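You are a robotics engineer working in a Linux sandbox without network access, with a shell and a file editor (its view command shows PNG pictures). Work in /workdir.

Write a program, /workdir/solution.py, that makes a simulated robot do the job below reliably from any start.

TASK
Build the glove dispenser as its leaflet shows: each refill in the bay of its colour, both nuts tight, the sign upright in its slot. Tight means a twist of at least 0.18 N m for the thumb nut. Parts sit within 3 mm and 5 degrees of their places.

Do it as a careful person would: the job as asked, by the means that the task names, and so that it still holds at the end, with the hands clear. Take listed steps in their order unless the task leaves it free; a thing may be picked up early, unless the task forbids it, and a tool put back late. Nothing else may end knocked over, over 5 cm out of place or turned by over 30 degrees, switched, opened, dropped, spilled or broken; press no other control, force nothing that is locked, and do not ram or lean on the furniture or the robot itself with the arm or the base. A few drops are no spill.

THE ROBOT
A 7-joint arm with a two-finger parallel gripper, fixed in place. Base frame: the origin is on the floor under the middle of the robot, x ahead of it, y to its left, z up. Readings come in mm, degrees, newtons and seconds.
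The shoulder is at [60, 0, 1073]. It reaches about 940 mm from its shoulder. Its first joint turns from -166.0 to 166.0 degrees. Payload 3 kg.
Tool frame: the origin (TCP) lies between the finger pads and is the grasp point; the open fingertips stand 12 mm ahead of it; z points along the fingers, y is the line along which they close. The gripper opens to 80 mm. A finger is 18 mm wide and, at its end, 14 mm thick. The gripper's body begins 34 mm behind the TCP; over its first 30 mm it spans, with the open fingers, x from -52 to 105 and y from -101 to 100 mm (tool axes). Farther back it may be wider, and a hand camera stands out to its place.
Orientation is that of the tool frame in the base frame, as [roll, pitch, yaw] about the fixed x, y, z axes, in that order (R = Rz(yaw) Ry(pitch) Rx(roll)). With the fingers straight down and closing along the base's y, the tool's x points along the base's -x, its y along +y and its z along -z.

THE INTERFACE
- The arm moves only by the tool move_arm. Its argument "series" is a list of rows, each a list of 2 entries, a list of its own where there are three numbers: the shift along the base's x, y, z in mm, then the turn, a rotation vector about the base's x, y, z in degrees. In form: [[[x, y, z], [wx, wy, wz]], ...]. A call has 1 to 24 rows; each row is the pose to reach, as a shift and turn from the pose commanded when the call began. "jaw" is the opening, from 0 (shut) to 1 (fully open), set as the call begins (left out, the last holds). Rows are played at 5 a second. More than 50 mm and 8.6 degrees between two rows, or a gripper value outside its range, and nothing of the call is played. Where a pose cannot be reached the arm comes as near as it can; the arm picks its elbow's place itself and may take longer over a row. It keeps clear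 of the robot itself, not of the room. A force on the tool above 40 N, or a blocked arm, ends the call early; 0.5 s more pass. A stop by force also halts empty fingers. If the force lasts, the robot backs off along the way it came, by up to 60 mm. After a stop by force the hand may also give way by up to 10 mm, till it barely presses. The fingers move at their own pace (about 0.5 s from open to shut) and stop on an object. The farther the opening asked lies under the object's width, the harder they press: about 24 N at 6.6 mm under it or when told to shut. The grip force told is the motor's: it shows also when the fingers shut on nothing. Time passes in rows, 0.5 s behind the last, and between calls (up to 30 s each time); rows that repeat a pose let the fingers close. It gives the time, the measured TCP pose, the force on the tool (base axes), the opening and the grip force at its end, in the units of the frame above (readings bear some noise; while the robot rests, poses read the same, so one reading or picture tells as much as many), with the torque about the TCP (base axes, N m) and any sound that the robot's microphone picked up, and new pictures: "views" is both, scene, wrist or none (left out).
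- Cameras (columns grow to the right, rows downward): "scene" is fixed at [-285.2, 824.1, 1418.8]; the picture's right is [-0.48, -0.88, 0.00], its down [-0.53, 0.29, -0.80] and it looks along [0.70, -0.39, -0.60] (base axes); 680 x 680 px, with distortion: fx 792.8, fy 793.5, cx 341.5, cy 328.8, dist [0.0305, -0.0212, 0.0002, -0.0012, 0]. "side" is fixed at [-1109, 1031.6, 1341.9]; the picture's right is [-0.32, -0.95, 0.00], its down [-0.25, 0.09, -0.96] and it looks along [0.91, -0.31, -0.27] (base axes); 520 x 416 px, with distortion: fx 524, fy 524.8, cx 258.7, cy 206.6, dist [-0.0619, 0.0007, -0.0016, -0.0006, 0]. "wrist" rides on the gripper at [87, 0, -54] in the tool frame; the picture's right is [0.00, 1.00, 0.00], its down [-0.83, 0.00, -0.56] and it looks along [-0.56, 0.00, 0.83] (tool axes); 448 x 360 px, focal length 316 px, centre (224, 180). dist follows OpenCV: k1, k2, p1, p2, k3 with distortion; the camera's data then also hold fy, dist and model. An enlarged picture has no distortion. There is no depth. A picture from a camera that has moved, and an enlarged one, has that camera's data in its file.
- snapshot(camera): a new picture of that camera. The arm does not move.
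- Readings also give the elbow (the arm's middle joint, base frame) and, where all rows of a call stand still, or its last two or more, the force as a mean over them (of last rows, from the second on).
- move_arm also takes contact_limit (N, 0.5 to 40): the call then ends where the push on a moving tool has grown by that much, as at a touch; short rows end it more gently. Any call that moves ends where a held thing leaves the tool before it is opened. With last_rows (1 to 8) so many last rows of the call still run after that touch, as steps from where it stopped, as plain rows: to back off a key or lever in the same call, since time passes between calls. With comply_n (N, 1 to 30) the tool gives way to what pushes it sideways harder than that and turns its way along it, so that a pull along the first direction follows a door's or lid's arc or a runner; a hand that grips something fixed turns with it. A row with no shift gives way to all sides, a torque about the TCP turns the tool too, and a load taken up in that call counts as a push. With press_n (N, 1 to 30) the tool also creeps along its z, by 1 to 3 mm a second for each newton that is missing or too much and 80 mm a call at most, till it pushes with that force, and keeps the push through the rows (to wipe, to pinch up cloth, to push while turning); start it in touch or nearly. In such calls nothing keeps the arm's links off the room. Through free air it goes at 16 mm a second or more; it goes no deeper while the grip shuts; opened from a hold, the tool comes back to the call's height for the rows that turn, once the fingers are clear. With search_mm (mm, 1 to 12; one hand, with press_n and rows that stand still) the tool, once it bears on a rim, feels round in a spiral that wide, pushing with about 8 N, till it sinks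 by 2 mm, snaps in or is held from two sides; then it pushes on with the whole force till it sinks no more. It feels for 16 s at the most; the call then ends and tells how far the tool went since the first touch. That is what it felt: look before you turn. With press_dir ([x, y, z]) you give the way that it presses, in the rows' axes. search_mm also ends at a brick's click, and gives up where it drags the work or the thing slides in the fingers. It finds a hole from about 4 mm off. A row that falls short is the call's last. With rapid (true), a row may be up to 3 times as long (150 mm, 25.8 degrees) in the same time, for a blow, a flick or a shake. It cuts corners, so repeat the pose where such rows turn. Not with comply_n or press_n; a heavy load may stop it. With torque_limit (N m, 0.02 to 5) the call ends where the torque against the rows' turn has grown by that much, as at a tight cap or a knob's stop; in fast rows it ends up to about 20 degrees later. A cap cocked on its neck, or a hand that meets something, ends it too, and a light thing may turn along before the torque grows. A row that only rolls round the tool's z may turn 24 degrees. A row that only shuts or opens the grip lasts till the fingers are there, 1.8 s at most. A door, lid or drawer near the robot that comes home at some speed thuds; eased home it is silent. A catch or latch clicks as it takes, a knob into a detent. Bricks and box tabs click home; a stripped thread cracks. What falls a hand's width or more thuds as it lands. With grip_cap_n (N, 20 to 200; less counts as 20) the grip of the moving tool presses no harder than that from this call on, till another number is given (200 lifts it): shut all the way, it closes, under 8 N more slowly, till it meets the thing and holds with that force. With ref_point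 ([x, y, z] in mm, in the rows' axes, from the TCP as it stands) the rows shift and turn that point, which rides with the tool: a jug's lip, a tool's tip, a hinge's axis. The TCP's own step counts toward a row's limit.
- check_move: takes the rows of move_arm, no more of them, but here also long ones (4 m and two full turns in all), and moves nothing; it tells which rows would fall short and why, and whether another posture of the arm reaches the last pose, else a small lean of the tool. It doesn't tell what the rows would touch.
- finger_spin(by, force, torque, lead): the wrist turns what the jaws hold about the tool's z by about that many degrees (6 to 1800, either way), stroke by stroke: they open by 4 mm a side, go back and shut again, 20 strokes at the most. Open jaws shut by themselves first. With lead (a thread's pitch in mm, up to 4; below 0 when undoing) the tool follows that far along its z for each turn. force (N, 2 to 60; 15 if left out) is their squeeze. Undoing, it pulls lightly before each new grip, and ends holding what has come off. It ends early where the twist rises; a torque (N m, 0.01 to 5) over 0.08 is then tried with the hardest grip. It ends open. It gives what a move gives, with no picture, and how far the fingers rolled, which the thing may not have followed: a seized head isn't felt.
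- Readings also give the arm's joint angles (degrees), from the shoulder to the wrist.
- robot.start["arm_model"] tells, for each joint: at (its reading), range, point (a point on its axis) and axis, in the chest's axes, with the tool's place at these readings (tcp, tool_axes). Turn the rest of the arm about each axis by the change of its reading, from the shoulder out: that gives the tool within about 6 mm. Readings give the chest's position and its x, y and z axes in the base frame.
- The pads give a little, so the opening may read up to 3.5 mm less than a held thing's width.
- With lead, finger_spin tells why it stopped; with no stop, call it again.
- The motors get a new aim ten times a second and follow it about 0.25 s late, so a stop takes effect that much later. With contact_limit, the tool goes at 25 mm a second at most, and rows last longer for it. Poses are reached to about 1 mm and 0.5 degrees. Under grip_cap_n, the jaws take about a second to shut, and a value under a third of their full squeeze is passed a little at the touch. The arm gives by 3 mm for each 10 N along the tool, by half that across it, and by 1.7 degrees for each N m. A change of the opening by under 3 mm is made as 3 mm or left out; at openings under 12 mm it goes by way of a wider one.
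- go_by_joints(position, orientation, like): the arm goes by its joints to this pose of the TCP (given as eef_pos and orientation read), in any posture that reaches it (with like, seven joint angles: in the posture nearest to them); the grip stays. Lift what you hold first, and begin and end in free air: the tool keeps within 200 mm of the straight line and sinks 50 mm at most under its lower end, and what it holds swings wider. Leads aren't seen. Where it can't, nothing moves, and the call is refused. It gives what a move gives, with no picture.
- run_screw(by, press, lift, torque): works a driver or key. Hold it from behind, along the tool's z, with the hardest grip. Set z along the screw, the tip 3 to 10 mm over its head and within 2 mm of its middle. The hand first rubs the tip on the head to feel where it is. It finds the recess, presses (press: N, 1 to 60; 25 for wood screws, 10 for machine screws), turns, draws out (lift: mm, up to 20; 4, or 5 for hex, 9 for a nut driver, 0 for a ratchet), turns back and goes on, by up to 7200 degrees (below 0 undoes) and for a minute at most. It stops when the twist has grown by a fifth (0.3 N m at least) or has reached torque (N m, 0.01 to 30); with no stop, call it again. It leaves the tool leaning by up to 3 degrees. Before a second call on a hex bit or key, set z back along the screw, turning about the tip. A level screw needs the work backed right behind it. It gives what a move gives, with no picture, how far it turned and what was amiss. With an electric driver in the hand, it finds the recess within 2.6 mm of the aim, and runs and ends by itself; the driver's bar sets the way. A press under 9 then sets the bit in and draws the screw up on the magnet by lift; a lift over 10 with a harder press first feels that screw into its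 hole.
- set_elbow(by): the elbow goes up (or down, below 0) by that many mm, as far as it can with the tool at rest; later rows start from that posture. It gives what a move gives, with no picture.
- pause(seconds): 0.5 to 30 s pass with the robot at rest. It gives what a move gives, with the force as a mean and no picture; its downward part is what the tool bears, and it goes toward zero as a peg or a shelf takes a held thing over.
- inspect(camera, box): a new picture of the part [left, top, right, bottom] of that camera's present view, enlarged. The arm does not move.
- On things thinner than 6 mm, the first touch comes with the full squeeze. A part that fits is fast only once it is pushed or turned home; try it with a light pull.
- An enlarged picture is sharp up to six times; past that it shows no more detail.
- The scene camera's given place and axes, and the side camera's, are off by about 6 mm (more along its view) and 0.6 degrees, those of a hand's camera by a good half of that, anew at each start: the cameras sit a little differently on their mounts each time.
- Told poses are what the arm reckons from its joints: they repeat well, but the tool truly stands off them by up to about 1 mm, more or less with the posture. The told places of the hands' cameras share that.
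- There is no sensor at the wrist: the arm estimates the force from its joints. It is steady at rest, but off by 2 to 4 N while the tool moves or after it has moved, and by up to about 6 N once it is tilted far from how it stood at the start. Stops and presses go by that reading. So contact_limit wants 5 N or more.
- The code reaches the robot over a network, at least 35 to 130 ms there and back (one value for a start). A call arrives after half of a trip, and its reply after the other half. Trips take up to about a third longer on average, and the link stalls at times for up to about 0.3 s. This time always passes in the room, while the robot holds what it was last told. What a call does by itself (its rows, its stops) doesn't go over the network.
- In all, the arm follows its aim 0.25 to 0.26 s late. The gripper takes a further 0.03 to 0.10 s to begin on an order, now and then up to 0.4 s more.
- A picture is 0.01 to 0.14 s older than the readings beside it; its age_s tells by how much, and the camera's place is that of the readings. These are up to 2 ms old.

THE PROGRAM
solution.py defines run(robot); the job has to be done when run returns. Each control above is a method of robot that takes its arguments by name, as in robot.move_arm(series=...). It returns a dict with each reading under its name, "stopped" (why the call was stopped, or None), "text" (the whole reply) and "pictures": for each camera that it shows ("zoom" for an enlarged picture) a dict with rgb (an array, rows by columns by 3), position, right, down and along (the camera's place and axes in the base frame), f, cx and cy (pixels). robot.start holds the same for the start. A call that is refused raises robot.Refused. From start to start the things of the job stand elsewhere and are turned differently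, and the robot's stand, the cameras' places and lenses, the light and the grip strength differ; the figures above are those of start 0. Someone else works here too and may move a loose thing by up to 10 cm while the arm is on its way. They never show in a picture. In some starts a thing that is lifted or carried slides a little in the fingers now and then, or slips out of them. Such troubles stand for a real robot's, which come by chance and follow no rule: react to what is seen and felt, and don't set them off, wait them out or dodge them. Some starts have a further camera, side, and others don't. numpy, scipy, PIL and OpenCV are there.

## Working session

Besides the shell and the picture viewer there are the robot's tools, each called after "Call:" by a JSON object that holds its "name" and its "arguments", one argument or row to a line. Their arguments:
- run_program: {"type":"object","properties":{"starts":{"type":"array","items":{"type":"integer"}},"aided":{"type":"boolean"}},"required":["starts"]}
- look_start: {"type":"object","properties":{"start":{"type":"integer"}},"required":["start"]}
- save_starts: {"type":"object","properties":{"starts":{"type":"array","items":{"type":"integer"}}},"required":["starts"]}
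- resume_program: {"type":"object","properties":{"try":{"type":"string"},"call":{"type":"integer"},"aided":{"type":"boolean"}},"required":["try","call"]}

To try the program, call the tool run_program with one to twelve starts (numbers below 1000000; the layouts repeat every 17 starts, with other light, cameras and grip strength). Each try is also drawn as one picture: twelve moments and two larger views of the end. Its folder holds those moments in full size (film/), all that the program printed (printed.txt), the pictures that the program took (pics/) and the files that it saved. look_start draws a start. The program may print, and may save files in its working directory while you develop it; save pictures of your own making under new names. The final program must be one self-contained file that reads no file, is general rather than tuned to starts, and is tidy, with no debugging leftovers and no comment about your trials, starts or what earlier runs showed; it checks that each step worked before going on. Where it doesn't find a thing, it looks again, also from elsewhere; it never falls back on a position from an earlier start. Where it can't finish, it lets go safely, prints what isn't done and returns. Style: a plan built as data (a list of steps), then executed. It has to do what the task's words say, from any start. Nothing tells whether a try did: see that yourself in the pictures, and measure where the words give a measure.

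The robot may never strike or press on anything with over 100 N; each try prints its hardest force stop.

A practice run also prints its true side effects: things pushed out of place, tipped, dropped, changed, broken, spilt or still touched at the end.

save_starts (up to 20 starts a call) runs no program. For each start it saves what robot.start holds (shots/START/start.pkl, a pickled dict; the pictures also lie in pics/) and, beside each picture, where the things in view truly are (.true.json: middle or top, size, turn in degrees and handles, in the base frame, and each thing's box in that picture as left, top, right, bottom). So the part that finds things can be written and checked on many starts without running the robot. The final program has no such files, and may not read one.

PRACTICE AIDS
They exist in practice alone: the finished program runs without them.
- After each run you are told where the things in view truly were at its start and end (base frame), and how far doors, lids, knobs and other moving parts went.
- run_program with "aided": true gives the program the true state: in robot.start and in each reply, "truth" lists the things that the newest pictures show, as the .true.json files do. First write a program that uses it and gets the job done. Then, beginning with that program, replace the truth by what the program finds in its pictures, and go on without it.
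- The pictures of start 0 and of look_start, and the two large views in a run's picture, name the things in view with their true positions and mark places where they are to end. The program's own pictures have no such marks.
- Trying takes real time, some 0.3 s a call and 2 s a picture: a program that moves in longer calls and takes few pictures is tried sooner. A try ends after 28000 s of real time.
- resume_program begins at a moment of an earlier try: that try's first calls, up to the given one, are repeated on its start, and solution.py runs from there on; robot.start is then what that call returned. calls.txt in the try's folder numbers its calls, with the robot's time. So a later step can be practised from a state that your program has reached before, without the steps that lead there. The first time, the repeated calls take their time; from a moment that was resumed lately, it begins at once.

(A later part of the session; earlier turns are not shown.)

```bash
cd /workdir && cat dev/src/c_vision.py dev/src/d_arm.py
```

```text
# ---------------------------------------------------------------- pictures

HUES = {"orange": (25, 22), "green": (140, 28), "teal": (182, 24), "blue": (222, 24)}


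class Picture:
    """An undistorted picture, with its camera's pose and the boxes of the fingers in it."""

    def __init__(self, data, mount=np.eye(4), fingers=()):
        self.told = shift(*data["position"])
        self.told[:3, :3] = Rotation.from_matrix(np.array([data["right"], data["down"], data["along"]]).T).as_matrix()
        self.camera = self.told @ mount
        self.focus, self.middle = data["f"], np.array([data["cx"], data["cy"]]) - 0.5
        self.size = np.array(data["rgb"].shape[1::-1])
        self.fingers = list(fingers)
        self.image = cv2.GaussianBlur(data["rgb"].astype(np.float32), (0, 0), 0.7)
        self.grain = max(0.5, float(np.median(np.abs(self.image[1:] - self.image[:-1]))))
        self._colours = {}

    @property
    def eye(self):
        return self.camera[:3, 3]

    def project(self, points):
        """Pixels and depths of points."""
        local = carry(inverse(self.camera), points)
        depth = np.maximum(local[..., 2], 1e-3)
        return self.middle + self.focus * local[..., :2] / depth[..., None], depth

    def ray(self, pixel):
        return self.camera[:3, :3] @ np.r_[(pixel - self.middle) / self.focus, 1]

    def shows(self, points, boxes=()):
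        """Which points lie within the picture and behind none of the boxes or fingers."""
        pixels, depth = self.project(points)
        free = (depth > 10) & np.all((pixels > 3) & (pixels < self.size - 4), axis=1)
        for pose, half in list(boxes) + self.fingers:
            back = inverse(pose)
            start = carry(back, points)
            way = unit(carry(back, self.eye) - start) + 1e-9
            low, high = (0.1 - half - start) / way, (half - 0.1 - start) / way
            leave = np.maximum(low, high).min(1)
            free &= (leave < np.minimum(low, high).max(1)) | (leave < 0.5)
        return free

    def read(self, layer, pixels):
        pixels = np.atleast_2d(pixels).astype(np.float32)
        pixels = pixels[None] if pixels.ndim == 2 else pixels
        return cv2.remap(layer, pixels, None, cv2.INTER_LINEAR, borderMode=cv2.BORDER_REPLICATE)

    def colour(self, name):
        """How well each pixel has the named colour, from 0 to 1."""
        if not self._colours:
            soft = cv2.GaussianBlur(self.image, (0, 0), 0.8) + 3
            tint = (soft / soft.mean(2, keepdims=True))[::4, ::4].reshape(-1, 3)
            greyish = tint[np.ptp(tint, axis=1) < 0.3]
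            cast = np.median(greyish, 0) if len(greyish) > 0.08 * len(tint) else np.ones(3)
            hue, purity, value = cv2.split(cv2.cvtColor((soft / cast).astype(np.float32), cv2.COLOR_RGB2HSV))
            usual = np.median(value)
            for colour, (middle, spread) in HUES.items():
                least = 0.62 if colour == "orange" else 0.3
                akin = ramp(abs(wrap(hue - middle)), spread + 6, spread - 6)
                self._colours[colour] = akin * ramp(purity, least, least + 0.12)
            self._colours["grey"] = ramp(purity, 0.36, 0.22)
            self._colours["white"] = self._colours["grey"] * ramp(value, min(0.7 * usual, 35), min(1.5 * usual, 70))
            self._colours["black"] = ramp(purity, 0.42, 0.27) * ramp(value, 2.2 * usual, 1.5 * usual)
        return self._colours[name]


def ramp(values, low, high):
    return np.clip((values - low) / (high - low), 0, 1).astype(np.float32)


def boxes_of(shape, pose):
    return placed(shape.solids, pose)


# ---------------------------------------------------------------- fitting a shape to pictures

RADII = (4, 2.5, 1.5, 0.9, 0.6)     # how far round its edges a shape's image is sought, pass by pass


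@dataclass
class Fit:
    pose: np.ndarray
    support: float = 0.0        # share of the visible edges that the pictures bear out
    colour: float = 0.0         # share of the visible spots that have the right colour
    seen: float = 0.0           # share of the edges facing the camera that are in view
    information: np.ndarray = field(default_factory=lambda: np.eye(6) * 1e-6)

    @property
    def score(self):
        return self.support + 0.5 * self.colour


class Matches:
    """For the visible edge points of a posed shape, the nearest strong edge in a picture."""

    def __init__(self, picture, shape, pose, boxes, radius, doubt=np.eye(6) * 9):
        local, tangents, dark, curves, probes = shape.edges_from(carry(inverse(pose), picture.eye))
        points = carry(pose, local)
        pixels, depth = picture.project(points)
        along = picture.project(carry(pose, local + tangents * 0.1))[0] - pixels
        stretch = np.linalg.norm(along, axis=1) * 10
        keep = picture.shows(carry(pose, probes), list(boxes) + boxes_of(shape, pose))
        keep &= stretch * depth > 0.15 * picture.focus
        self.picture, self.seen = picture, keep.mean() if len(keep) else 0.0
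        self.local, self.count = local[keep], int(keep.sum())
        if not self.count:
            return
        pixels, along, curves = pixels[keep], unit(along[keep]), curves[keep]
        self.normal = along[:, ::-1] * [-1, 1]
        self.scale = picture.focus / depth[keep]
        darker = np.sign(((picture.project(carry(pose, local + dark * 0.1))[0][keep] - pixels) * self.normal).sum(1))
        possible = 2.5 * np.linalg.norm(self.sensitivity(pose)[1] @ doubt, axis=1) + 0.3 * self.scale
        self.window = np.clip(np.minimum(radius * self.scale, possible), 1.6, 60)
        offset, strength = self.search(pixels, along, darker)
        self.target = pixels + offset[:, None] * self.normal
        self.firmness = ramp(strength, 1.5 * picture.grain, 5 * picture.grain)
        self.share = np.minimum(1, 4 / np.bincount(curves)[curves])
        self.length = np.sqrt(self.share) * np.minimum(1, stretch[keep] / self.scale)
        self.near = abs(offset) < np.maximum(0.9, 0.5 * self.scale)

    def search(self, pixels, along, darker):
        steps = np.arange(-np.ceil(self.window.max()) - 1, np.ceil(self.window.max()) + 1.1, 0.5)
        line = pixels[:, None] + steps[None, :, None] * self.normal[:, None]
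        profile = sum(self.picture.read(self.picture.image, line + k * along[:, None]) for k in (-1.3, 0, 1.3)) / 3
        slope = profile[:, 2:] - profile[:, :-2]
        strength = np.where(darker[:, None] * slope.sum(2) > 0, 0, np.sqrt((slope ** 2).mean(2)))
        before, here, after = strength[:, :-2], strength[:, 1:-1], strength[:, 2:]
        distance = steps[2:-2] / self.window[:, None]
        peaks = (here >= before) & (here > after) & (abs(distance) <= 1)
        best = np.arange(len(pixels)), np.argmax(peaks * np.sqrt(here) * np.exp(-0.5 * distance ** 2), axis=1)
        bend = np.minimum(before[best] - 2 * here[best] + after[best], -1e-6)
        offset = steps[2:-2][best[1]] + np.clip(0.25 * (before[best] - after[best]) / bend, -0.5, 0.5)
        return offset, here[best] * peaks[best]

    def sensitivity(self, pose):
        """The points' pixels, and how they move across their edges with a shift and a turn of the thing."""
        points = carry(pose, self.local)
        pixels, depth = self.picture.project(points)
        inward = -((pixels - self.picture.middle) * self.normal).sum(1)
        gradient = np.column_stack([self.normal * self.picture.focus, inward]) / depth[:, None]
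        gradient = gradient @ self.picture.camera[:3, :3].T
        return pixels, np.hstack([gradient, np.cross(points - pose[:3, 3], gradient) * np.pi / 180])

    def equations(self, pose):
        """Weighted Jacobian and residuals."""
        pixels, jacobian = self.sensitivity(pose)
        residual = ((pixels - self.target) * self.normal).sum(1)
        robust = 1 / (1 + (residual / (0.3 * self.window)) ** 2) ** 2
        weight = np.sqrt(robust * self.firmness * self.share) / np.hypot(0.45, 0.15 * self.scale)
        return jacobian * weight[:, None], residual * weight


def colour_agreement(picture, shape, pose, boxes):
    points = carry(pose, np.reshape([spot[0] for spot in shape.spots], (-1, 3)))
    faces = np.reshape([spot[1] for spot in shape.spots], (-1, 3)) @ pose[:3, :3].T
    names = np.array([spot[2] for spot in shape.spots])
    shown = picture.shows(points, list(boxes) + boxes_of(shape, pose))
    shown &= (unit(picture.eye - points) * faces).sum(1) > 0.33
    votes = [picture.read(picture.colour(name), picture.project(points[shown & (names == name)])[0]).mean()
             for name in set(names[shown])]
    return float(np.mean(votes)) if votes else 0.5


def fit_shape(pictures, shape, guess, slack, boxes=(), radii=RADII, axes=np.eye(3)):
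    """Refine a pose. slack is how far it may leave the guess, in shifts and turns along the axes."""
    pose = guess.copy()
    prior = np.kron(np.eye(2), axes.T) / np.array(slack, float)[:, None]
    for radius in radii:
        matches = [Matches(picture, shape, pose, boxes, radius, np.linalg.inv(prior)) for picture in pictures]
        matches = [m for m in matches if m.count]
        if sum(m.count for m in matches) < 12:
            return Fit(guess)
        for _ in range(3):
            rows = [m.equations(pose) for m in matches] + [(prior, prior @ difference(guess, pose))]
            jacobian, residual = np.vstack([r[0] for r in rows]), np.concatenate([r[1] for r in rows])
            information = jacobian.T @ jacobian
            step = -np.linalg.solve(information, jacobian.T @ residual)
            position = pose[:3, 3] + step[:3]
            pose = turn(step[3:], 1.0) @ pose
            pose[:3, 3] = position
    support = sum((m.length * m.near * m.firmness).sum() for m in matches) / sum(m.length.sum() for m in matches)
    return Fit(pose, float(support), colour_agreement(pictures[0], shape, pose, boxes),
               max(m.seen for m in matches), information)


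def best_fit(pictures, shape, guesses, slack, boxes, enough, radii=RADII, axes=np.eye(3)):
    """The best fit from several guesses, the first being the likeliest; ends at one that is borne out well enough."""
    best = fit_shape(pictures, shape, guesses[0], slack, boxes, [radius for radius in radii if radius <= 1.5], axes)
    for guess in guesses:
        fit = fit_shape(pictures, shape, guess, slack, boxes, radii, axes)
        if fit.support > best.support + (0.02 if apart(fit.pose, best.pose)[0] > 1 else -0.02):
            best = fit
        if best.support > enough:
            break
    return best


def near(pose, step):
    """A pose and its neighbours on the table."""
    return [pose @ shift(x, y) for x, y in itertools.product((0, step, -step), repeat=2)]


# ---------------------------------------------------------------- searching a picture

def colour_patches(picture, colour, bridge):
    """Middles and areas of a colour's patches on a level plane 1 mm under the eye; small gaps are bridged."""
    mask = (picture.colour(colour) > 0.4).astype(np.uint8)
    count, groups = cv2.connectedComponents(cv2.dilate(mask, np.ones((bridge, bridge))))
    for number in range(1, count):
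        hull = cv2.convexHull(cv2.findNonZero(mask * (groups == number)))[:, 0]
        rays = np.array([picture.ray(pixel) for pixel in hull])
        if cv2.contourArea(hull) > 15 and rays[:, 2].max() < -0.1:
            moments = cv2.moments((rays[:, :2] / -rays[:, 2:] * 1000).astype(np.float32))
            yield colour, np.array([moments["m10"], moments["m01"]]) / moments["m00"] / 1000, moments["m00"] / 1e6


def label_rows(picture):
    """Guesses of the base's pose and of its bays' colours, from three coloured labels in a row."""
    guesses = []
    for bridge in (31, 21, 13, 7, 3):
        for trio in itertools.product(*(colour_patches(picture, colour, bridge) for colour in REFILL_COLOURS)):
            for left, middle, right in itertools.permutations(trio):
                drop = 2 * BAY_PITCH / max(np.linalg.norm(right[1] - left[1]), 1e-6)
                if (drop < 1500 and np.linalg.norm(left[1] + right[1] - 2 * middle[1]) * drop < 16
                        and all(150 < patch[2] * drop ** 2 < 1200 for patch in trio)):
                    row = picture.eye + np.r_[(left[1] + middle[1] + right[1]) / 3, -1] * drop
                    pose = shift(*row) @ turn(Z, bearing(right[1] - left[1])) @ shift(0, -LABEL_Y, -0.8)
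                    if all(apart(pose, other)[0] > 5 for other, _ in guesses):
                        guesses.append((pose, (left[0], middle[0], right[0])))
    return guesses


class TopView:
    """A picture laid flat on level planes over a square of the table, as layers of edges and colours."""

    def __init__(self, picture, middle, half, cell):
        self.picture, self.cell = picture, cell
        steps = np.arange(-half, half + cell, cell)
        self.grid = np.dstack(np.meshgrid(middle[0] + steps, middle[1] + steps))
        self.layers = {}

    def layer(self, height, name):
        if (height, name) not in self.layers:
            pixels, depth = self.picture.project(np.dstack([self.grid, np.full(self.grid.shape[:2], height)]))
            inside = ((depth > 10) & np.all((pixels > 1) & (pixels < self.picture.size - 2), axis=2)).astype(np.float32)
            pixels = np.clip(pixels, -1, 2000)
            if name == "edges":
                blur = max(0.3, 0.45 * self.cell * self.picture.focus / max(self.picture.eye[2] - height, 50))
                flat = np.sqrt(self.picture.read(cv2.GaussianBlur(self.picture.image, (0, 0), blur), pixels))
                gx, gy = cv2.Sobel(flat, -1, 1, 0), cv2.Sobel(flat, -1, 0, 1)
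                power = (gx ** 2 + gy ** 2).mean(2) + 4.0
                layers = [(gx ** 2 - gy ** 2).mean(2) / power, 2 * (gx * gy).mean(2) / power,
                          gx.mean(2) / np.sqrt(power), gy.mean(2) / np.sqrt(power)]
            else:
                layers = [self.picture.read(self.picture.colour(name), pixels)]
            self.layers[height, name] = [layer * inside for layer in layers]
        return self.layers[height, name]

    def scores(self, terms, angle, margin):
        """The sum of the terms with the thing turned by an angle, for each place of its origin."""
        spin = turn(Z, angle)
        size = len(self.grid) - 2 * margin
        total = np.zeros((size, size), np.float32)
        for point, name, normal, signed, weight in terms:
            column, row = np.rint(carry(spin, point)[:2] / self.cell).astype(int) + margin
            nx, ny = spin[:2, :2] @ normal[:2]
            gains = (1,) if name != "edges" else (0, 0, nx, ny) if signed else (nx * nx - ny * ny, 2 * nx * ny)
            for gain, layer in zip(gains, self.layer(2 * round(point[2] / 2), name)):
                if gain:
                    total += layer[row:row + size, column:column + size] * np.float32(gain * weight)
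        return total


def search_terms(shape, rest, cell):
    """What shows from above of a thing at rest: (point, layer, edge normal, whether signed, weight)."""
    rows, up = shape.samples(), rest[2, :3]
    upward = 0.75 * abs(up).max()
    rows = rows[np.maximum(rows[:, 6:9] @ up, rows[:, 9:12] @ up) > upward]
    curves = [rows[rows[:, 16] == number] for number in np.unique(rows[:, 16])]
    terms = []
    for curve in curves:
        count = int(np.clip(np.linalg.norm(curve[-1, :3] - curve[0, :3]) / (3 * cell) + 1, 2, 12))
        for row in curve[((np.arange(count) + 0.5) * len(curve) / count).astype(int)]:
            normal = unit(np.cross(Z, rest[:3, :3] @ row[3:6]))
            darker = np.sign(normal @ rest[:3, :3] @ row[12:15])
            terms.append([carry(rest, row[:3]), "edges", normal * (-darker or 1), bool(darker), count ** -0.5])
    total = sum(term[4] for term in terms)
    terms = [term[:4] + [term[4] / total] for term in terms]
    spots = [spot for spot in shape.spots if spot[1] @ up > upward or (spot[2] == "teal" and spot[1] @ up > -0.5)]
    return terms + [[carry(rest, point), colour, NONE, False, 0.8 / len(spots)] for point, _, colour in spots]


def search_picture(picture, shape, rests, middle, reach, period, count):
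    """The likeliest poses within reach of the middle, for a thing that rests as in one of the given poses."""
    extent = max(np.linalg.norm((abs(rest[:3, :3]) @ shape.half)[:2]) for rest in rests)
    cell = 1.5 if extent < 30 else 2.5
    margin = int(extent / cell) + 2
    view = TopView(picture, middle, reach + margin * cell, cell)
    angles = np.linspace(0, period, max(1, int(np.radians(period) * extent / (2.2 * cell))), endpoint=False)
    found = []
    for rest in rests:
        terms = search_terms(shape, rest, cell)
        best, best_angle = -np.inf, 0
        for angle in angles:
            scores = view.scores(terms, angle, margin)
            best, best_angle = np.maximum(best, scores), np.where(scores > best, angle, best_angle)
        for _ in range(count):
            row, column = np.unravel_index(np.argmax(best), best.shape)
            pose = shift(*view.grid[row + margin, column + margin]) @ turn(Z, best_angle[row, column]) @ rest
            found.append((best[row, column], pose))
            cv2.circle(best, (int(column), int(row)), int(14 / cell), 0, -1)
    return [pose for score, pose in sorted(found, key=first, reverse=True) if score >= 0.55]


# ---------------------------------------------------------------- the arm

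def rows_of(steps):
    """Rows for the robot. Each turn is told so that it runs on from the one before, also past a half turn."""
    rows, before = [], NONE
    for step in steps:
        before = min(step[3:], step[3:] - 360 * unit(step[3:]), key=lambda spin: np.linalg.norm(spin - before))
        rows.append([np.round(step[:3], 1).tolist(), np.round(before, 1).tolist()])
    return rows


class Arm:
    """Absolute moves, on top of the robot's relative rows."""

    def __init__(self, robot):
        self.robot = robot
        self.note(robot.start)
        model = robot.start["arm_model"]
        shoulder, elbow, wrist = (np.array(model["point"][k]) for k in (1, 3, 5))
        lever = np.array(model["tcp"]) - wrist
        self.shoulder = np.array(robot.start["chest position"]) + shoulder
        self.span = np.linalg.norm(elbow - shoulder) + np.linalg.norm(wrist - elbow)
        self.wrist_back = lever @ np.array(model["tool_axes"])[:, 2]
        self.wrist_side = np.sqrt(lever @ lever - self.wrist_back ** 2)
        self.roll_range = model["range"][6]

    def note(self, reply):
        self.reply = reply
        self.pose = shift(*reply["eef_pos"])
        self.pose[:3, :3] = Rotation.from_euler("xyz", reply["orientation"], degrees=True).as_matrix()
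        self.gap = reply["finger_gap"]
        self.force = np.array(reply["contact_force"])
        self.joints = reply["joint angles"]
        return reply["stopped"]

    def ask(self, control, **arguments):
        try:
            return getattr(self.robot, control)(**arguments)
        except self.robot.Refused as refusal:
            raise Trouble(f"the robot refused: {refusal}") from refusal

    def rest(self):
        """Wait until the arm stands still."""
        for _ in range(6):
            before = self.pose
            self.note(self.ask("pause", seconds=0.5))
            distance, angle = apart(before, self.pose)
            if distance < 0.3 and angle < 0.2:
                return

    def azimuth(self, point):
        return bearing(point - self.shoulder)

    def posture(self, tool):
        """Reach to spare and the last joint's angle for a tool pose, with the elbow up."""
        arm = carry(inverse(tool), self.shoulder) + Z * self.wrist_back
        spare = self.span - np.hypot(np.hypot(arm[0], arm[1]) - self.wrist_side, arm[2])
        middle = np.mean(self.roll_range)
        return spare, wrap(-bearing(arm) - middle) + middle

    def strain(self, tool):
        """Zero for a pose that is easy to reach, above 10 for one that is out of reach."""
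        spare, roll = self.posture(tool)
        margin = min(roll - self.roll_range[0], self.roll_range[1] - roll)
        return (max(0, 1 - spare / 35) ** 2 + max(0, 1 - margin / 45) ** 2) * 3 + 10 * (spare < 3 or margin < 8)

    def path(self, start, goal, step, swing):
        """Poses along the straight line, rolling the way round that the last joint allows, and kept within reach."""
        about = heading_of(goal) - heading_of(start)
        roll = self.posture(start)[1]
        if start is self.pose:
            roll = self.joints[6] + wrap(roll - self.joints[6])
        wanted = wrap(self.azimuth(goal[:3, 3]) - self.azimuth(start[:3, 3])) - self.posture(goal)[1] + roll
        about = wanted + wrap(about - wanted) if abs(wrap(about)) > 20 else wrap(about)
        rest = difference(start, turn(Z, -about) @ goal)[3:]
        travel = goal[:3, 3] - start[:3, 3]
        count = int(max(1, np.ceil(np.linalg.norm(travel) / step),
                        np.ceil(np.hypot(about, np.linalg.norm(rest)) / swing)))
        poses, spare = [], min(self.posture(start)[0], self.posture(goal)[0], 15)
        for share in np.arange(1, count + 1) / count:
            pose = turn(Z, about * share) @ turn(rest, share) @ start
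            pose[:3, 3] = start[:3, 3] + travel * share
            inward = unit((self.shoulder - pose[:3, 3]) * [1, 1, 0])
            poses.append(shift(*inward * 1.1 * max(0, spare - self.posture(pose)[0])) @ pose)
        return poses

    def reaches(self, goals):
        """Whether the arm could go through these poses, one after the other."""
        poses = [pose for leg in zip([self.pose] + goals, goals) for pose in self.path(*leg, 400, 70)]
        with contextlib.suppress(Trouble):
            reply = self.ask("check_move", series=rows_of(difference(self.pose, pose) for pose in poses))
            return not reply.get("would fall short", "").startswith("row")
        return False

    def play(self, steps, **options):
        """Play rows of shifts and turns. Gives the reason of a stop, or None."""
        return self.note(self.ask("move_arm", series=rows_of(steps), **options))

    def move(self, goal, step=40.0, swing=7.5, **options):
        """Move straight to the goal and make sure of being there."""
        poses, origin = self.path(self.pose, goal, step, swing), self.pose
        for start in range(0, len(poses), 22):
            stretch = poses[start:start + 22]
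            stop = self.play([difference(origin, pose) for pose in stretch + stretch[-1:]], **options)
            origin = stretch[-1]
            distance, angle = apart(self.pose, origin)
            if stop or distance > 8 or angle > 4:
                raise Trouble(stop or "the arm fell short")

    def settle(self, goal, point):
        """Close in on the goal's orientation, then on the place of the given point, as finely as the arm can."""
        held = carry(inverse(goal), point)
        self.creep(lambda: np.r_[NONE, difference(self.pose, goal)[3:]], 0.27)
        self.creep(lambda: np.r_[(point - carry(self.pose, held)) * [1, 1, 0], NONE], 0.45)

    def creep(self, error, enough):
        """The arm answers in steps, so ask for a part of the error at a time and keep the best of the answers."""
        asked, answers = np.zeros(6), []
        for _ in range(6):
            answers.append((np.linalg.norm(error()), asked))
            if answers[-1][0] < enough:
                return
            step = error() * (1.0 if answers[-1][0] > 4 * enough else 0.6)
            asked = asked + step
            self.nudge(step)
        best = min(answers, key=first)
        if best[0] < np.linalg.norm(error()) - 0.2 * enough:
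            self.nudge(best[1] - asked)

    def nudge(self, step):
        if stop := self.play([step, step]):
            raise Trouble(stop)

    def slide(self, distance, step, up=Z, **options):
        """Go straight up, or down if the distance is below zero. Gives the reason of a stop, or None."""
        count = int(np.clip(np.ceil(abs(distance) / step), 1, 24))
        return self.play([np.r_[up * distance * (k + 1) / count, NONE] for k in range(count)], **options)

    def unwind(self):
        """Roll the hand until its last joint has ample room for half a turn clockwise."""
        angle = np.clip(self.joints[6], self.roll_range[0] + 60, self.roll_range[1] - 220) - self.joints[6]
        if abs(angle) > 3:
            self.move(spun(self.pose, angle), swing=8.2)

    @property
    def wound_up(self):
        """Whether the shoulder's joints have crept round against each other, so that one may soon meet its end."""
        return abs(self.joints[0] - self.azimuth(self.pose[:3, 3])) > 85

    def unwind_shoulder(self):
        """Rise, and go by the joints to the posture of the start, a little higher up."""
        start = self.robot.start
        position = (np.array(start["eef_pos"]) + Z * 60).tolist()
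        self.slide(position[2] - self.pose[2, 3], 25)
        self.note(self.ask("go_by_joints", position=position, orientation=start["orientation"],
                           like=start["joint angles"]))

    def set_jaws(self, gap):
        """A stop by force halts the fingers, so they are then told once more."""
        for _ in range(2):
            if not self.play([np.zeros(6)] * 2, jaw=float(np.clip(gap / OPENING, 0, 1))):
                return


def clearance(boxes, others):
    """The least distance between two sets of boxes, as their widest gap along a face's or two edges' normal."""
    if not others:
        return 30.0
    (axes, middle, half), (other_axes, other_middle, other_half) = (
        (np.array([pose[:3, :3].T for pose, _ in group]), np.array([pose[:3, 3] for pose, _ in group]),
         np.array([half for _, half in group])) for group in (boxes, others))
    between = other_middle[None] - middle[:, None]
    reach = np.linalg.norm(half, axis=1)[:, None] + np.linalg.norm(other_half, axis=1)[None]
    a, b = np.nonzero(np.linalg.norm(between, axis=2) < reach + 30)
    if not len(a):
        return 30.0
    crossed = np.cross(axes[a][:, :, None], other_axes[b][:, None]).reshape(-1, 9, 3)
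    normals = unit(np.concatenate([axes[a], other_axes[b], crossed], axis=1))
    gaps = (abs(normals @ between[a, b][..., None]) - abs(normals @ axes[a].transpose(0, 2, 1)) @ half[a][..., None]
            - abs(normals @ other_axes[b].transpose(0, 2, 1)) @ other_half[b][..., None])[..., 0]
    gaps[np.linalg.norm(normals, axis=2) < 0.9] = -np.inf
    return float(min(30.0, gaps.max(1).min()))
```

```bash
cd /workdir && cat dev/src/e_kit.py dev/src/h_plan.py
```

```text
# ---------------------------------------------------------------- the kit

THREAD = 6.2    # how far over its seat a nut meets its thread
LEAD = 1.0      # how far a nut goes in one turn


@dataclass(eq=False)
class Kind:
    name: str
    shape: Shape
    depth: float            # how far under its top the TCP takes it
    offsets: tuple          # where along it the TCP may take it, the best place first
    entry: float            # how far over its seat it first meets the base
    mark: float             # how far from its middle it meets a stud, or the end of its bay or slot
    leeway: float = 4       # how much wider than it the fingers open to let it go
    leans: tuple = (0,)     # the angles at which it may stand in its seat
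    pitches: tuple = (0, 7, 14, 20, 26, -8, -16)    # how the hand may be pitched to take it
    round: bool = False
    drilled: bool = True    # whether it goes over studs, and not between walls

    @property
    def width(self):
        return 2 * self.shape.half[0]

    @property
    def foot(self):
        return -Z * self.shape.half[2]

    @property
    def flips(self):
        """The turns about its length after which it is as good as before."""
        return [turn(Y, angle) for angle in ((0, 180) if self.drilled and not self.round else (0,))]

    def across(self, grip):
        """Its size between the fingers."""
        return 2 * self.shape.half[np.argmax(abs(grip[1, :3]))]

    def opening(self, grip):
        return min(OPENING, self.across(grip) + 10)

    def resting(self, pose, height):
        return raised(pose, height - lowest([(pose, self.shape.half)]))

    def attitudes(self):
        """Ways in which it may lie after a fall."""
        if self.round:
            return [np.eye(4)]
        if self is SIGN:
            return [turn(X, slope) for slope in (0, 7, -7)]
        rolls = np.arange(0, 181 / len(self.flips), 22.5)
        return [turn(X, slope) @ turn(Y, roll) for slope in (0, 20, -20, 40, -40) for roll in rolls] + [turn(X, 90)]

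    def turning_holds(self, depths):
        """Ways to take it for a turn, as cost and tool's pose, in a list for each orientation of the hand."""
        half = self.shape.half
        return [[(abs(along) / 150 + (8 - depth) / 16,
                  turn(Y, roll) @ hand_pose((0, along, half[0 if roll % 180 else 2] - depth), heading, pitch))
                 for along in min(half[1] - 9, 50) * np.array([0, 0.5, -0.5, 1, -1]) for depth in depths]
                for roll in (0, 90, 180, 270) for heading in (90, -90) for pitch in range(-60, 61, 15)]

    def snags(self):
        """Ways in which it may hang over its seat, by one end or by both, as poses of its foot."""
        if self.round:
            return []
        height = min(self.entry, SLOT_TOP)
        slope = np.degrees(height / (2 * self.shape.half[1]))
        return [shift(0, end * along, height / 2) @ turn(X, end * slope)
                for along in ((0,) if self.drilled else (3, 10, 18)) for end in (1, -1)] + [shift(z=6), shift(z=12)]

    def corner(self, grip):
        """The point of its foot that meets the base on the camera's side."""
        return self.foot + Y * self.mark * np.sign(grip[0, 1])


CHEEK = Kind("cheek", drilled_shape((9, 60, 36.5), STUD_Y, "white"), 11, (0, 14, 26, 38, 46, 52), STUD_TOP, STUD_Y)
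REFILLS = {colour: Kind(f"{colour} refill", refill_shape(colour), 4.5, (0, 14, 28, 40, 46, 51), 11, 59,
                        drilled=False) for colour in REFILL_COLOURS}
BAR = Kind("keeper bar", drilled_shape((12, 119, 5), STUD_X, "grey"), -4, (42, 50, 58, 66, 74, 82), STUD_TOP - 73,
           STUD_X, pitches=(0, 7, 14, 20, -8, -16))
NUT = Kind("thumb nut", nut_shape(), -2, (0,), STUD_TOP - 83 - THREAD, 0, leeway=12,
           pitches=(0, 12, 20, -12, -24, -36), round=True)
SIGN = Kind("sign", sign_shape(), 23, (14, 26, 38), SLOT_TOP, 75, leeway=20, leans=(0, 3.3, -3.3),
            pitches=(0, 7, 14, 20, -8), drilled=False)
KIT = (SIGN, *REFILLS.values(), CHEEK, CHEEK, BAR, NUT, NUT)


def places(colours):
    """The kind of part and its seat for each place on a base whose bays have these colours, from the left."""
    found = {"keeper bar": (BAR, shift(0, STUD_Y, 78) @ turn(Z, 90)),
             "sign": (SIGN, shift(0, SLOT_Y, 67.5) @ turn(Z, 90))}
    for side, x in (("left", -STUD_X), ("right", STUD_X)):
        found[f"{side} cheek"] = CHEEK, shift(x, 0, 36.5)
        found[f"{side} thumb nut"] = NUT, shift(x, STUD_Y, 90.5 + THREAD)
    for x, colour in zip((-BAY_PITCH, 0, BAY_PITCH), colours):
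        found[f"{colour} refill"] = REFILLS[colour], shift(x, 0, 36)
    return found


@dataclass(eq=False)
class Part:
    kind: Kind
    pose: np.ndarray = None     # where it is, if that is known
    last: np.ndarray = None     # where it was before it was taken or went missing
    home: np.ndarray = None     # where it was first seen
    grip: np.ndarray = None     # its pose in the tool's frame, while it is held
    seat: np.ndarray = None     # its pose on the base, once it is fitted
    caught: bool = False        # whether it has failed to go in

    @property
    def slope(self):
        return np.degrees(np.arcsin(self.pose[2, 1]))

    @property
    def fallen(self):
        roll = bearing([self.pose[2, 2], self.pose[2, 0]])
        return self.seat is None and self.kind is not SIGN and (abs(roll) > 5 or abs(self.slope) > 12)

    @property
    def stance(self):
        """The pose in which the fingers take it: they right it about its top, but leave its ends at their heights."""
        if tilt_of(self.pose) < 2.5:
            return level(self.pose)
        return level(self.pose @ shift(*-self.kind.foot)) @ turn(X, self.slope) @ shift(*self.kind.foot)

    def forget(self):
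        self.pose, self.last = None, self.last if self.pose is None else self.pose

    def boxes(self):
        if self.kind.round:
            return [(self.pose @ turn(Z, angle), np.array([13, 5.4, 7.5])) for angle in (0, 45, 90, 135)]
        return boxes_of(self.kind.shape, self.pose)


# ---------------------------------------------------------------- the plan

ATTEMPTS = 12


@dataclass(frozen=True)
class Step:
    action: str     # a method of Builder
    thing: str

    def __str__(self):
        return f"{self.action} the {self.thing}"


PLAN = [
    Step("find", "base"),
    Step("calibrate", "hand camera"),
    Step("find", "parts"),
    Step("fit", "left cheek"),
    Step("fit", "right cheek"),
    Step("fit", "blue refill"),
    Step("fit", "green refill"),
    Step("fit", "orange refill"),
    Step("fit", "keeper bar"),
    Step("fit", "left thumb nut"),
    Step("tighten", "left thumb nut"),
    Step("fit", "right thumb nut"),
    Step("tighten", "right thumb nut"),
    Step("fit", "sign"),
    Step("steady", "sign"),
    Step("check", "dispenser"),
    Step("withdraw", "hand"),
]


def carry_out(builder, step):
    """Attempt a step until it works. Gives the last trouble if it never does, or else None."""
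    trouble = None
    for _ in range(ATTEMPTS):
        try:
            if trouble:
                builder.recover(trouble)
            getattr(builder, step.action)(step.thing)
            return None
        except Trouble as new:
            trouble = new
    return trouble


def run(robot):
    builder = Builder(robot)
    for number, step in enumerate(PLAN):
        if trouble := carry_out(builder, step):
            builder.give_up()
            print(f"Could not {step}: {trouble}.")
            print("Not done:", "; ".join(map(str, PLAN[number:])))
            return
    print("The dispenser is built.")
```

```bash
cd /workdir && cat dev/src/f_bench.py
```

```text
# ---------------------------------------------------------------- looking at the bench

SURE = 0.7      # the share of a thing's edges that a picture must bear out
ROAM = 430      # how far from the base the hand may go for a look
BUMP = 12       # the push, in N, that ends a way down among the things
LEDGES = (2, 22, 82)    # heights over the table at which a fallen part may lie: on a tray, on the bays, on other parts


class Bench:
    """What is known of the things on the table, and the looks that keep it up to date."""

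    def __init__(self, arm, start):
        self.arm, self.park = arm, arm.pose
        self.lens = inverse(arm.pose) @ Picture(start["pictures"]["wrist"]).told
        self.mount = np.eye(4)
        self.base = self.base_shape = self.colours = None
        self.parts = [Part(kind) for kind in KIT]
        self.sign = self.parts[KIT.index(SIGN)]

    @property
    def table(self):
        return self.base[2, 3] - PLATE_HEIGHT if self.base is not None else self.arm.shoulder[2] - 300

    @property
    def held(self):
        return next((part for part in self.parts if part.grip is not None), None)

    def safe_height(self, tool):
        """The least height of the TCP at which the hand, turned like this, and its load pass over everything."""
        part, turned = self.held, at_height(tool, 0)
        hang = -lowest(placed(finger_boxes(OPENING) + body_boxes(), turned))
        return self.table + 160 + max(hang, 5 - lowest(boxes_of(part.kind.shape, turned @ part.grip)) if part else 0)

    def boxes(self, without=None, base=True, fitted=True):
        """Solid boxes of the things whose places are known."""
        known = [part for part in self.parts
                 if part.pose is not None and part is not without and (fitted or part.seat is None)]
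        return [box for part in known for box in part.boxes()] + (boxes_of(self.base_shape, self.base) if base else [])

    def stray(self, pose):
        """How far a pose lies out of the area that the kit took up. Other things may stand out there."""
        places = [self.base] + [part.home for part in self.parts]
        area = cv2.convexHull(np.float32([place[:2, 3] for place in places]))
        return max(0, -cv2.pointPolygonTest(area, pose[:2, 3].tolist(), True) - 90)

    def picture(self, data):
        return Picture(data, self.mount, placed(finger_boxes(self.arm.gap), self.arm.pose))

    def snap(self):
        self.arm.rest()
        if self.held:
            self.held.pose = self.arm.pose @ self.held.grip
        return self.picture(self.arm.ask("snapshot", camera="wrist")["pictures"]["wrist"])

    def zoom(self, whole, points, margin):
        """An enlarged picture of the part of the present view that holds the points."""
        pixels = np.clip(whole.project(np.array(points))[0], 0, whole.size)
        half = whole.size / 2 * np.clip(((np.ptp(pixels, axis=0) + 2 * margin) / whole.size).max(), 1 / 6, 0.8)
        middle = np.clip((pixels.min(0) + pixels.max(0)) / 2, half, whole.size - half)
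        box = [int(value) for value in np.r_[middle - half, middle + half]]
        return self.picture(self.arm.ask("inspect", camera="wrist", box=box)["pictures"]["zoom"])

    def closely(self, kind, whole, pose):
        """The present view and, for a thing as small as a nut, an enlarged part of it."""
        return [whole, self.zoom(whole, [pose[:3, 3]], 60)] if kind.round else [whole]

    def travel(self, goal):
        """Go up, across and down to the goal, warily where that is among the things. An empty hand opens on the way."""
        arm, safe = self.arm, max(self.safe_height(self.arm.pose), self.safe_height(goal))
        options = {} if self.held else {"jaw": 1.0}
        if np.linalg.norm(difference(arm.pose, goal)[:2]) > 15 or apart(arm.pose, goal)[1] > 10:
            if arm.wound_up and not self.held:
                arm.unwind_shoulder()
            if arm.pose[2, 3] < safe - 3:
                arm.move(at_height(arm.pose, safe), step=30)
            if goal[2, 3] < safe - 3:
                arm.move(at_height(goal, safe), **options)
        if goal[2, 3] < self.safe_height(goal) - 3:
            options["contact_limit"] = BUMP
        arm.move(goal, **options)

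    def view_pose(self, target, side, distance, tilt):
        """The tool's pose for a look at the target. The side turns the camera round it, from the robot's side."""
        built_in = np.degrees(np.arccos(self.lens[2, 2]))
        tool = hand_pose(NONE, self.arm.azimuth(target) + 180 + side, tilt - built_in)
        camera = tool @ self.lens
        return shift(*(target - camera[:3, 2] * distance - camera[:3, 3])) @ tool

    def side_of(self, target):
        """The side from which the hand, turned as it is, would look at a target."""
        return wrap(heading_of(self.arm.pose) - self.arm.azimuth(target) - 180)

    def look_at(self, target, side, distance, tilt):
        """Take a picture from the view asked for, or from the nearest one that the arm reaches with ease."""
        side = self.side_of(target) if side is None else side
        options = [(self.view_pose(target, side * share, distance, tilt + more), 3 * (1 - share) + more / 15)
                   for share in (1, 0.85, 0.7, 0.5, 0) for more in (0, 6, 12, 18, 24, 30)]
        tool = min(options, key=lambda option: self.arm.strain(option[0]) + option[1])[0]
        if self.base is not None:
            out = difference(self.base, tool)[:3] * [1, 1, 0]
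            tool = shift(*(unit(out) * min(0, ROAM - np.linalg.norm(out)))) @ tool
        self.travel(at_height(tool, max(tool[2, 3], self.safe_height(tool))))
        return self.snap()

    def around(self, point, swing, radius):
        """The point of the table at a radius from the shoulder, swung round it from the given point."""
        return carry(turn(Z, self.arm.azimuth(point) + swing), X * radius) + [*self.arm.shoulder[:2], self.table]

    # the base

    def assembly(self, colours):
        """The shape of the base with all that has been fitted to it."""
        shape = base_shape(colours)
        for part in self.parts:
            if part.seat is not None:
                shape.add(part.kind.shape, part.seat)
        return shape

    def place_base(self, pose):
        self.base = pose
        for part in self.parts:
            if part.seat is not None:
                part.pose = pose @ part.seat

    def spot_base(self, picture):
        """Seek the base in a picture, by its labels and near its last place. Gives its fit, or None."""
        guesses = [guess for guess in label_rows(picture) if self.colours in (None, guess[1])]
        guesses += [(pose, self.colours) for pose in near(self.base, 8)] if self.base is not None else []
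        boxes = boxes_of(self.held.kind.shape, self.arm.pose @ self.held.grip) if self.held else []
        slack = (20, 20, 30, 2, 2, 10)
        fits = [(fit_shape([picture], self.assembly(colours), pose, slack, boxes, (6, *RADII)), colours)
                for pose, colours in guesses]
        fit, colours = max(fits, key=lambda entry: entry[0].score, default=(Fit(None), None))
        if fit.support < SURE or fit.seen < 0.25:
            return None
        self.colours, self.base_shape = colours, base_shape(colours)
        self.place_base(level(fit.pose))
        return fit

    def find_base(self):
        """Look for the base with the scene camera; failing that, with the hand camera from several places."""
        self.travel(self.park)
        scene = Picture(self.arm.ask("snapshot", camera="scene")["pictures"]["scene"])
        if self.spot_base(scene):
            return
        aim = scene.eye + scene.camera[:3, 2] * (self.table - scene.eye[2]) / scene.camera[2, 2]
        for swing, radius in itertools.product((0, 18, -18, 36, -36), (620, 460)):
            target = self.around(aim if self.base is None else self.base[:3, 3], swing, radius)
            if self.spot_base(self.look_at(target, 0, 440, 24)):
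                return
        raise BaseMoved("the base is nowhere to be seen")

    def follow_base(self):
        """Find the base again after it has been moved."""
        height = self.base[2, 3]
        self.find_base()
        self.place_base(at_height(self.base, height))
        for side in (0, 60, -60):
            if self.spot_base(self.look_at(self.base[:3, 3], side, 380, 34)):
                self.place_base(at_height(self.base, height))
                return
        raise BaseMoved("the base does not show clearly")

    def calibrate(self):
        """Find how the hand camera sits, from looks at the base from all sides and at the fingers."""
        sightings = []
        for side, tilt in ((-85, 30), (0, 46), (0, 10), (80, 26), (165, 19)):
            picture = self.look_at(self.base[:3, 3], side, 310, tilt)
            if fit := self.spot_base(picture):
                sightings.append((picture, fit, np.diag([0.6, 0.6, 0.6, 0.06, 0.06, 0.06]) ** 2, None))
        if len(sightings) < 3:
            raise BaseMoved("the base did not show clearly from all sides")
        self.solve_mount(sightings)
        whole, tool = self.snap(), self.arm.pose
        pads = [self.zoom(whole, carry(tool, [[9, side * (self.arm.gap / 2 + 7), 0]]), 45) for side in (1, -1)]
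        for pad in pads:
            pad.fingers = []
        fit = best_fit(pads, finger_shape(self.arm.gap), [tool @ shift(z=back) for back in (0, 2, -2, 4, -4)],
                       (2, 2, 2, 0.02, 0.02, 0.02), [], 1, (2, 1.2, 0.7, 0.4, 0.3))
        if fit.support > 0.8:
            self.solve_mount(sightings + [(pads[0], fit, np.diag([0.6, 0.6, 0.4, 9, 9, 9]) ** 2, tool)])

    def solve_mount(self, sightings):
        """Sightings are a picture, a fit, its further uncertainty and the thing's pose if that is known."""
        weights = [np.linalg.cholesky(np.linalg.inv(np.linalg.inv(fit.information) + noise)).T
                   for _, fit, noise, _ in sightings]

        def residuals(values):
            mount, base = from_twist(values[:6]), level(self.base) @ from_twist(values[6:])
            errors = [weight @ difference(picture.told @ mount @ inverse(picture.camera) @ fit.pose,
                                          base if known is None else known)
                      for (picture, fit, _, known), weight in zip(sightings, weights)]
            return np.concatenate(errors + [values[:6] / [4, 4, 8, 0.4, 0.4, 0.4], values[9:11] / 0.3])

        solution = least_squares(residuals, np.zeros(12))
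        if abs(solution.fun).max() > 8:
            raise Trouble("the looks at the base disagree")
        self.mount, self.base = from_twist(solution.x[:6]), level(self.base) @ from_twist(solution.x[6:])

    def refit_base(self, pictures, in_front=()):
        """Bring the base's pose up to date, as the camera sees it from here."""
        fit = best_fit(pictures, self.assembly(self.colours), near(self.base, 4), (1.5, 1.5, 0.7, 0.05, 0.05, 0.3),
                       self.boxes(base=False, fitted=False) + list(in_front), 0.8, (3, 2, 1.2, 0.8, 0.6))
        if fit.support < 0.6:
            raise BaseMoved("the base is not where it was")
        self.place_base(fit.pose)

    def refine_base(self, close_up):
        """Shift the base's pose so that it is right for the spot that an enlarged picture shows."""
        fit = fit_shape([close_up], self.base_shape, self.base, (1, 1, 0.4, 0.01, 0.01, 0.01), self.boxes(base=False),
                        (1.2, 0.8, 0.5, 0.4))
        if fit.support > SURE:
            self.place_base(fit.pose)

    # the parts in their seats

    def look_twice(self, target, side, distance, in_front=()):
        """Two pictures from sides well apart, their cameras set true to each other by the edges of the base."""
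        one = self.look_at(target, side, distance, 26)
        self.refit_base([one], in_front)
        over_base, side = inverse(self.base) @ one.camera, self.side_of(target)
        other = self.look_at(target, side - np.copysign(70, side), distance, 26)
        self.refit_base([other], in_front)
        one.camera = self.base @ over_base
        return [one, other]

    def pose_at_seat(self, part, seat, pictures):
        """The part's pose if the pictures show it in its seat or snagged over it, or else None."""
        kind, foot = part.kind, self.base @ seat @ shift(*part.kind.foot)
        guesses = [foot @ way @ shift(*-kind.foot) for way in [turn(Y, lean) for lean in kind.leans] + kind.snags()]
        slack = (1.5, 1.5, 1.5, 1, 1, 0.01) if kind.round else (3, 3, 2, 1.5, 1.5, 1.5)
        fit = best_fit(pictures, kind.shape, guesses, slack, self.boxes(without=part), 0.9)
        clear = fit.support > (0.3 if kind is NUT else 0.6)     # a black nut hardly stands out from a dark table
        return fit.pose if clear and fit.colour > 0.4 and fit.seen > 0.15 else None

    def sits(self, kind, pose, seat):
        if pose is None:
            return False
        distance, angle = apart(pose @ shift(*kind.foot), self.base @ seat @ shift(*kind.foot))
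        return distance < 3 and angle < 4.3

    def book(self, part, seat):
        part.seat, part.pose = seat, self.base @ seat

    def check_seat(self, part, seat):
        """Look at a seat. Book the part as fitted if it sits there, or note its pose if it has snagged."""
        kind = part.kind
        for side in (None, -np.copysign(35, self.side_of(self.base[:3, 3]))):
            place = self.base @ seat
            pictures = self.look_twice(carry(place, -kind.foot), side, 240, boxes_of(kind.shape, place))
            pose = self.pose_at_seat(part, seat, pictures)
            if self.sits(kind, pose, seat):
                off = to_twist(inverse(self.base @ seat) @ pose)
                self.book(part, seat @ from_twist(off * [1, 1, 0, 0, kind is SIGN, 1]))
                return True
            if pose is not None and not kind.round:
                part.seat, part.pose = None, pose
        return False

    def check_all(self):
        """Make sure that every part is still in its seat."""
        unseen = list(self.parts)
        for side in (35, -80, 80):
            pictures = self.look_twice(carry(self.base, Z * 60), side, 320)
            unseen = [part for part in unseen
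                      if not self.sits(part.kind, self.pose_at_seat(part, part.seat, pictures), part.seat)]
            if not unseen:
                return
        raise Trouble("not seen in place: " + ", ".join(part.kind.name for part in unseen))

    # the loose parts

    def see_loose(self, part):
        """Make sure that a part still stands where it was, and bring its pose up to date."""
        kind = part.kind
        pictures = self.closely(kind, self.snap(), part.pose)
        slack = {NUT: (4, 4, 1.5, 0.5, 0.5, 0.01), SIGN: (4, 4, 0.1, 0.1, 1, 4)}.get(kind, (4, 4, 1.5, 0.5, 0.5, 4))
        fit = best_fit(pictures, kind.shape, near(part.pose, 4), slack, self.boxes(without=part), 0.85,
                       axes=part.pose[:3, :3])
        needed = 0.58 if kind in (NUT, SIGN) else SURE
        if fit.colour < 0.45:       # from close by, the surroundings can throw the camera's colours off
            needed = 0.85
        if fit.support < needed:
            raise (Trouble if part.seat is None else BaseMoved)(f"the {kind.name} is not where it was")
        part.pose = fit.pose

    def accept(self, part, fits, support, colour):
        """Place a part by the best of the fits that are clear and lie where nothing else is, but a stud in its hole."""
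        others = [box for box in self.boxes(without=part) if max(box[1][:2]) > 3 or not part.kind.drilled]
        fits = [fit for fit in fits if fit.support > support and fit.colour >= colour and fit.seen > 0.6
                and clearance(Part(part.kind, fit.pose).boxes(), others) > -3]
        part.pose = max(fits, key=lambda fit: fit.score, default=Fit(None)).pose

    def spot_part(self, part, picture, middle, reach):
        """Seek a part that stands upright within reach of a point of the table."""
        kind, boxes, floor = part.kind, self.boxes(without=part), self.table + TRAY_FLOOR
        guesses = search_picture(picture, kind.shape, [kind.resting(np.eye(4), floor)], middle, reach,
                                 1 if kind.round else 180, 6)
        slack = (10, 10, 2, 0.5, 0.5, 0.01 if kind.round else 10)
        fits = [fit_shape([picture], kind.shape, guess, slack, boxes) for guess in guesses]
        best = max(fits, key=lambda fit: fit.support, default=Fit(None))
        if kind is NUT:     # its outline is judged in an enlarged picture, its colour among its surroundings
            likely = [fit.pose for fit in fits if fit.support > 0.38 and fit.colour > 0.5 and fit.seen > 0.6]
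            fits = [fit_shape([self.zoom(picture, [pose[:3, 3]], 30)], kind.shape, pose, slack, boxes)
                    for pose in likely[:3]]
        if kind is SIGN and best.support > 0.4:     # seen edge-on, it fits nearly as well further along
            guesses = [kind.resting(level(best.pose), floor) @ shift(y=y) for y in sorted(range(-60, 61, 6), key=abs)]
            fits = [best_fit([picture], kind.shape, guesses, slack, boxes, 0.92)]
        self.accept(part, fits, SURE, 0 if kind is NUT else 0.75)

    def spot_fallen(self, part, side):
        """Seek a part in any attitude round the place where it was lost, and fit it to looks from three sides."""
        kind, boxes, others = part.kind, self.boxes(without=part), self.boxes(without=part, base=False)
        slack = (12, 12, 12, 10, 10, 0.01 if kind.round else 10)
        target = np.r_[part.last[:2, 3], self.table + 30]
        picture = self.look_at(target, side, 390, 10)
        rests = [kind.resting(pose, self.table + height) for pose in kind.attitudes() for height in LEDGES]
        guesses = search_picture(picture, kind.shape, rests, target, 150, 1 if kind.round else 360, 3)
        guesses = [guess for guess in guesses if clearance([(guess, kind.shape.half)], others) > -8]
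        fits = [fit_shape([picture], kind.shape, guess, slack, boxes, (6, *RADII)) for guess in guesses[:60]]
        fits = sorted(fits, key=lambda fit: -fit.score)[:6]
        if not fits:
            return
        pictures = [picture]
        for more in (70, -70):
            pictures += self.closely(kind, self.look_at(fits[0].pose[:3, 3], side + more, 330, 30), fits[0].pose)
        sight = unit(fits[0].pose[:3, 3] - picture.eye)
        depths = [shift(*sight * far) for far in (0, 7, -7, 14, -14)]
        fits = [best_fit(pictures, kind.shape, [far @ fit.pose for far in depths], slack, boxes, 0.85) for fit in fits]
        self.accept(part, fits, 0.66, 0.55)
        if part.pose is not None and not kind.round:
            part.pose = max(part.pose, part.pose @ turn(Y, 180), key=lambda pose: pose[2, 2] if kind.drilled else sum(
                colour_agreement(picture, kind.shape, pose, boxes) for picture in pictures))

    def missing(self):
        return [part for part in self.parts if part.pose is None]

    def confirm(self, part, side):
        """Look again from another side: a drawing may pass for a nut, and the sign's ends may have been hidden."""
        place = part.pose[:3, 3]
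        for other in (side + 45, side - 45):
            self.spot_part(part, self.look_at(place, other, 400, 22), place, part.kind.shape.half[1] / 2)
            if part.pose is not None:
                return

    def scan(self, target, side, distance):
        """Take one look for the missing parts, first at their last places, so that none is taken for another."""
        sought = self.missing()
        picture = self.look_at(target, side, distance, 20)
        for part in sought:
            if part.last is not None:
                self.spot_part(part, picture, part.last[:3, 3], 10)
        for part in self.missing():
            self.spot_part(part, picture, target, 300)
        for part in sought:
            if part.kind in (NUT, SIGN) and part.pose is not None:
                self.confirm(part, side)
            if part.home is None:
                part.home = part.pose

    def survey(self):
        """Find all the parts: where they last were, fallen near there, or anywhere on the table."""
        middle = self.base[:3, 3]
        radius = np.linalg.norm((middle - self.arm.shoulder)[:2])
        for side in (0, 70, -70):
            lost = [part for part in self.missing() if part.last is not None]
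            for part in lost:
                if part.pose is None:
                    self.scan(np.r_[part.last[:2, 3], self.table], side, 400)
            for part in lost:
                if part.pose is None:
                    self.spot_fallen(part, side)
            for further, swing in itertools.product((60, 190, -90), (30, -30, 0)):
                if not self.missing():
                    return
                self.scan(self.around(middle, swing * 620 / max(radius, 500), radius + further), side, 440)
        if self.missing():
            names = ", ".join(part.kind.name for part in self.missing())
            raise Trouble(f"not found in a position to be taken: {names}")
```

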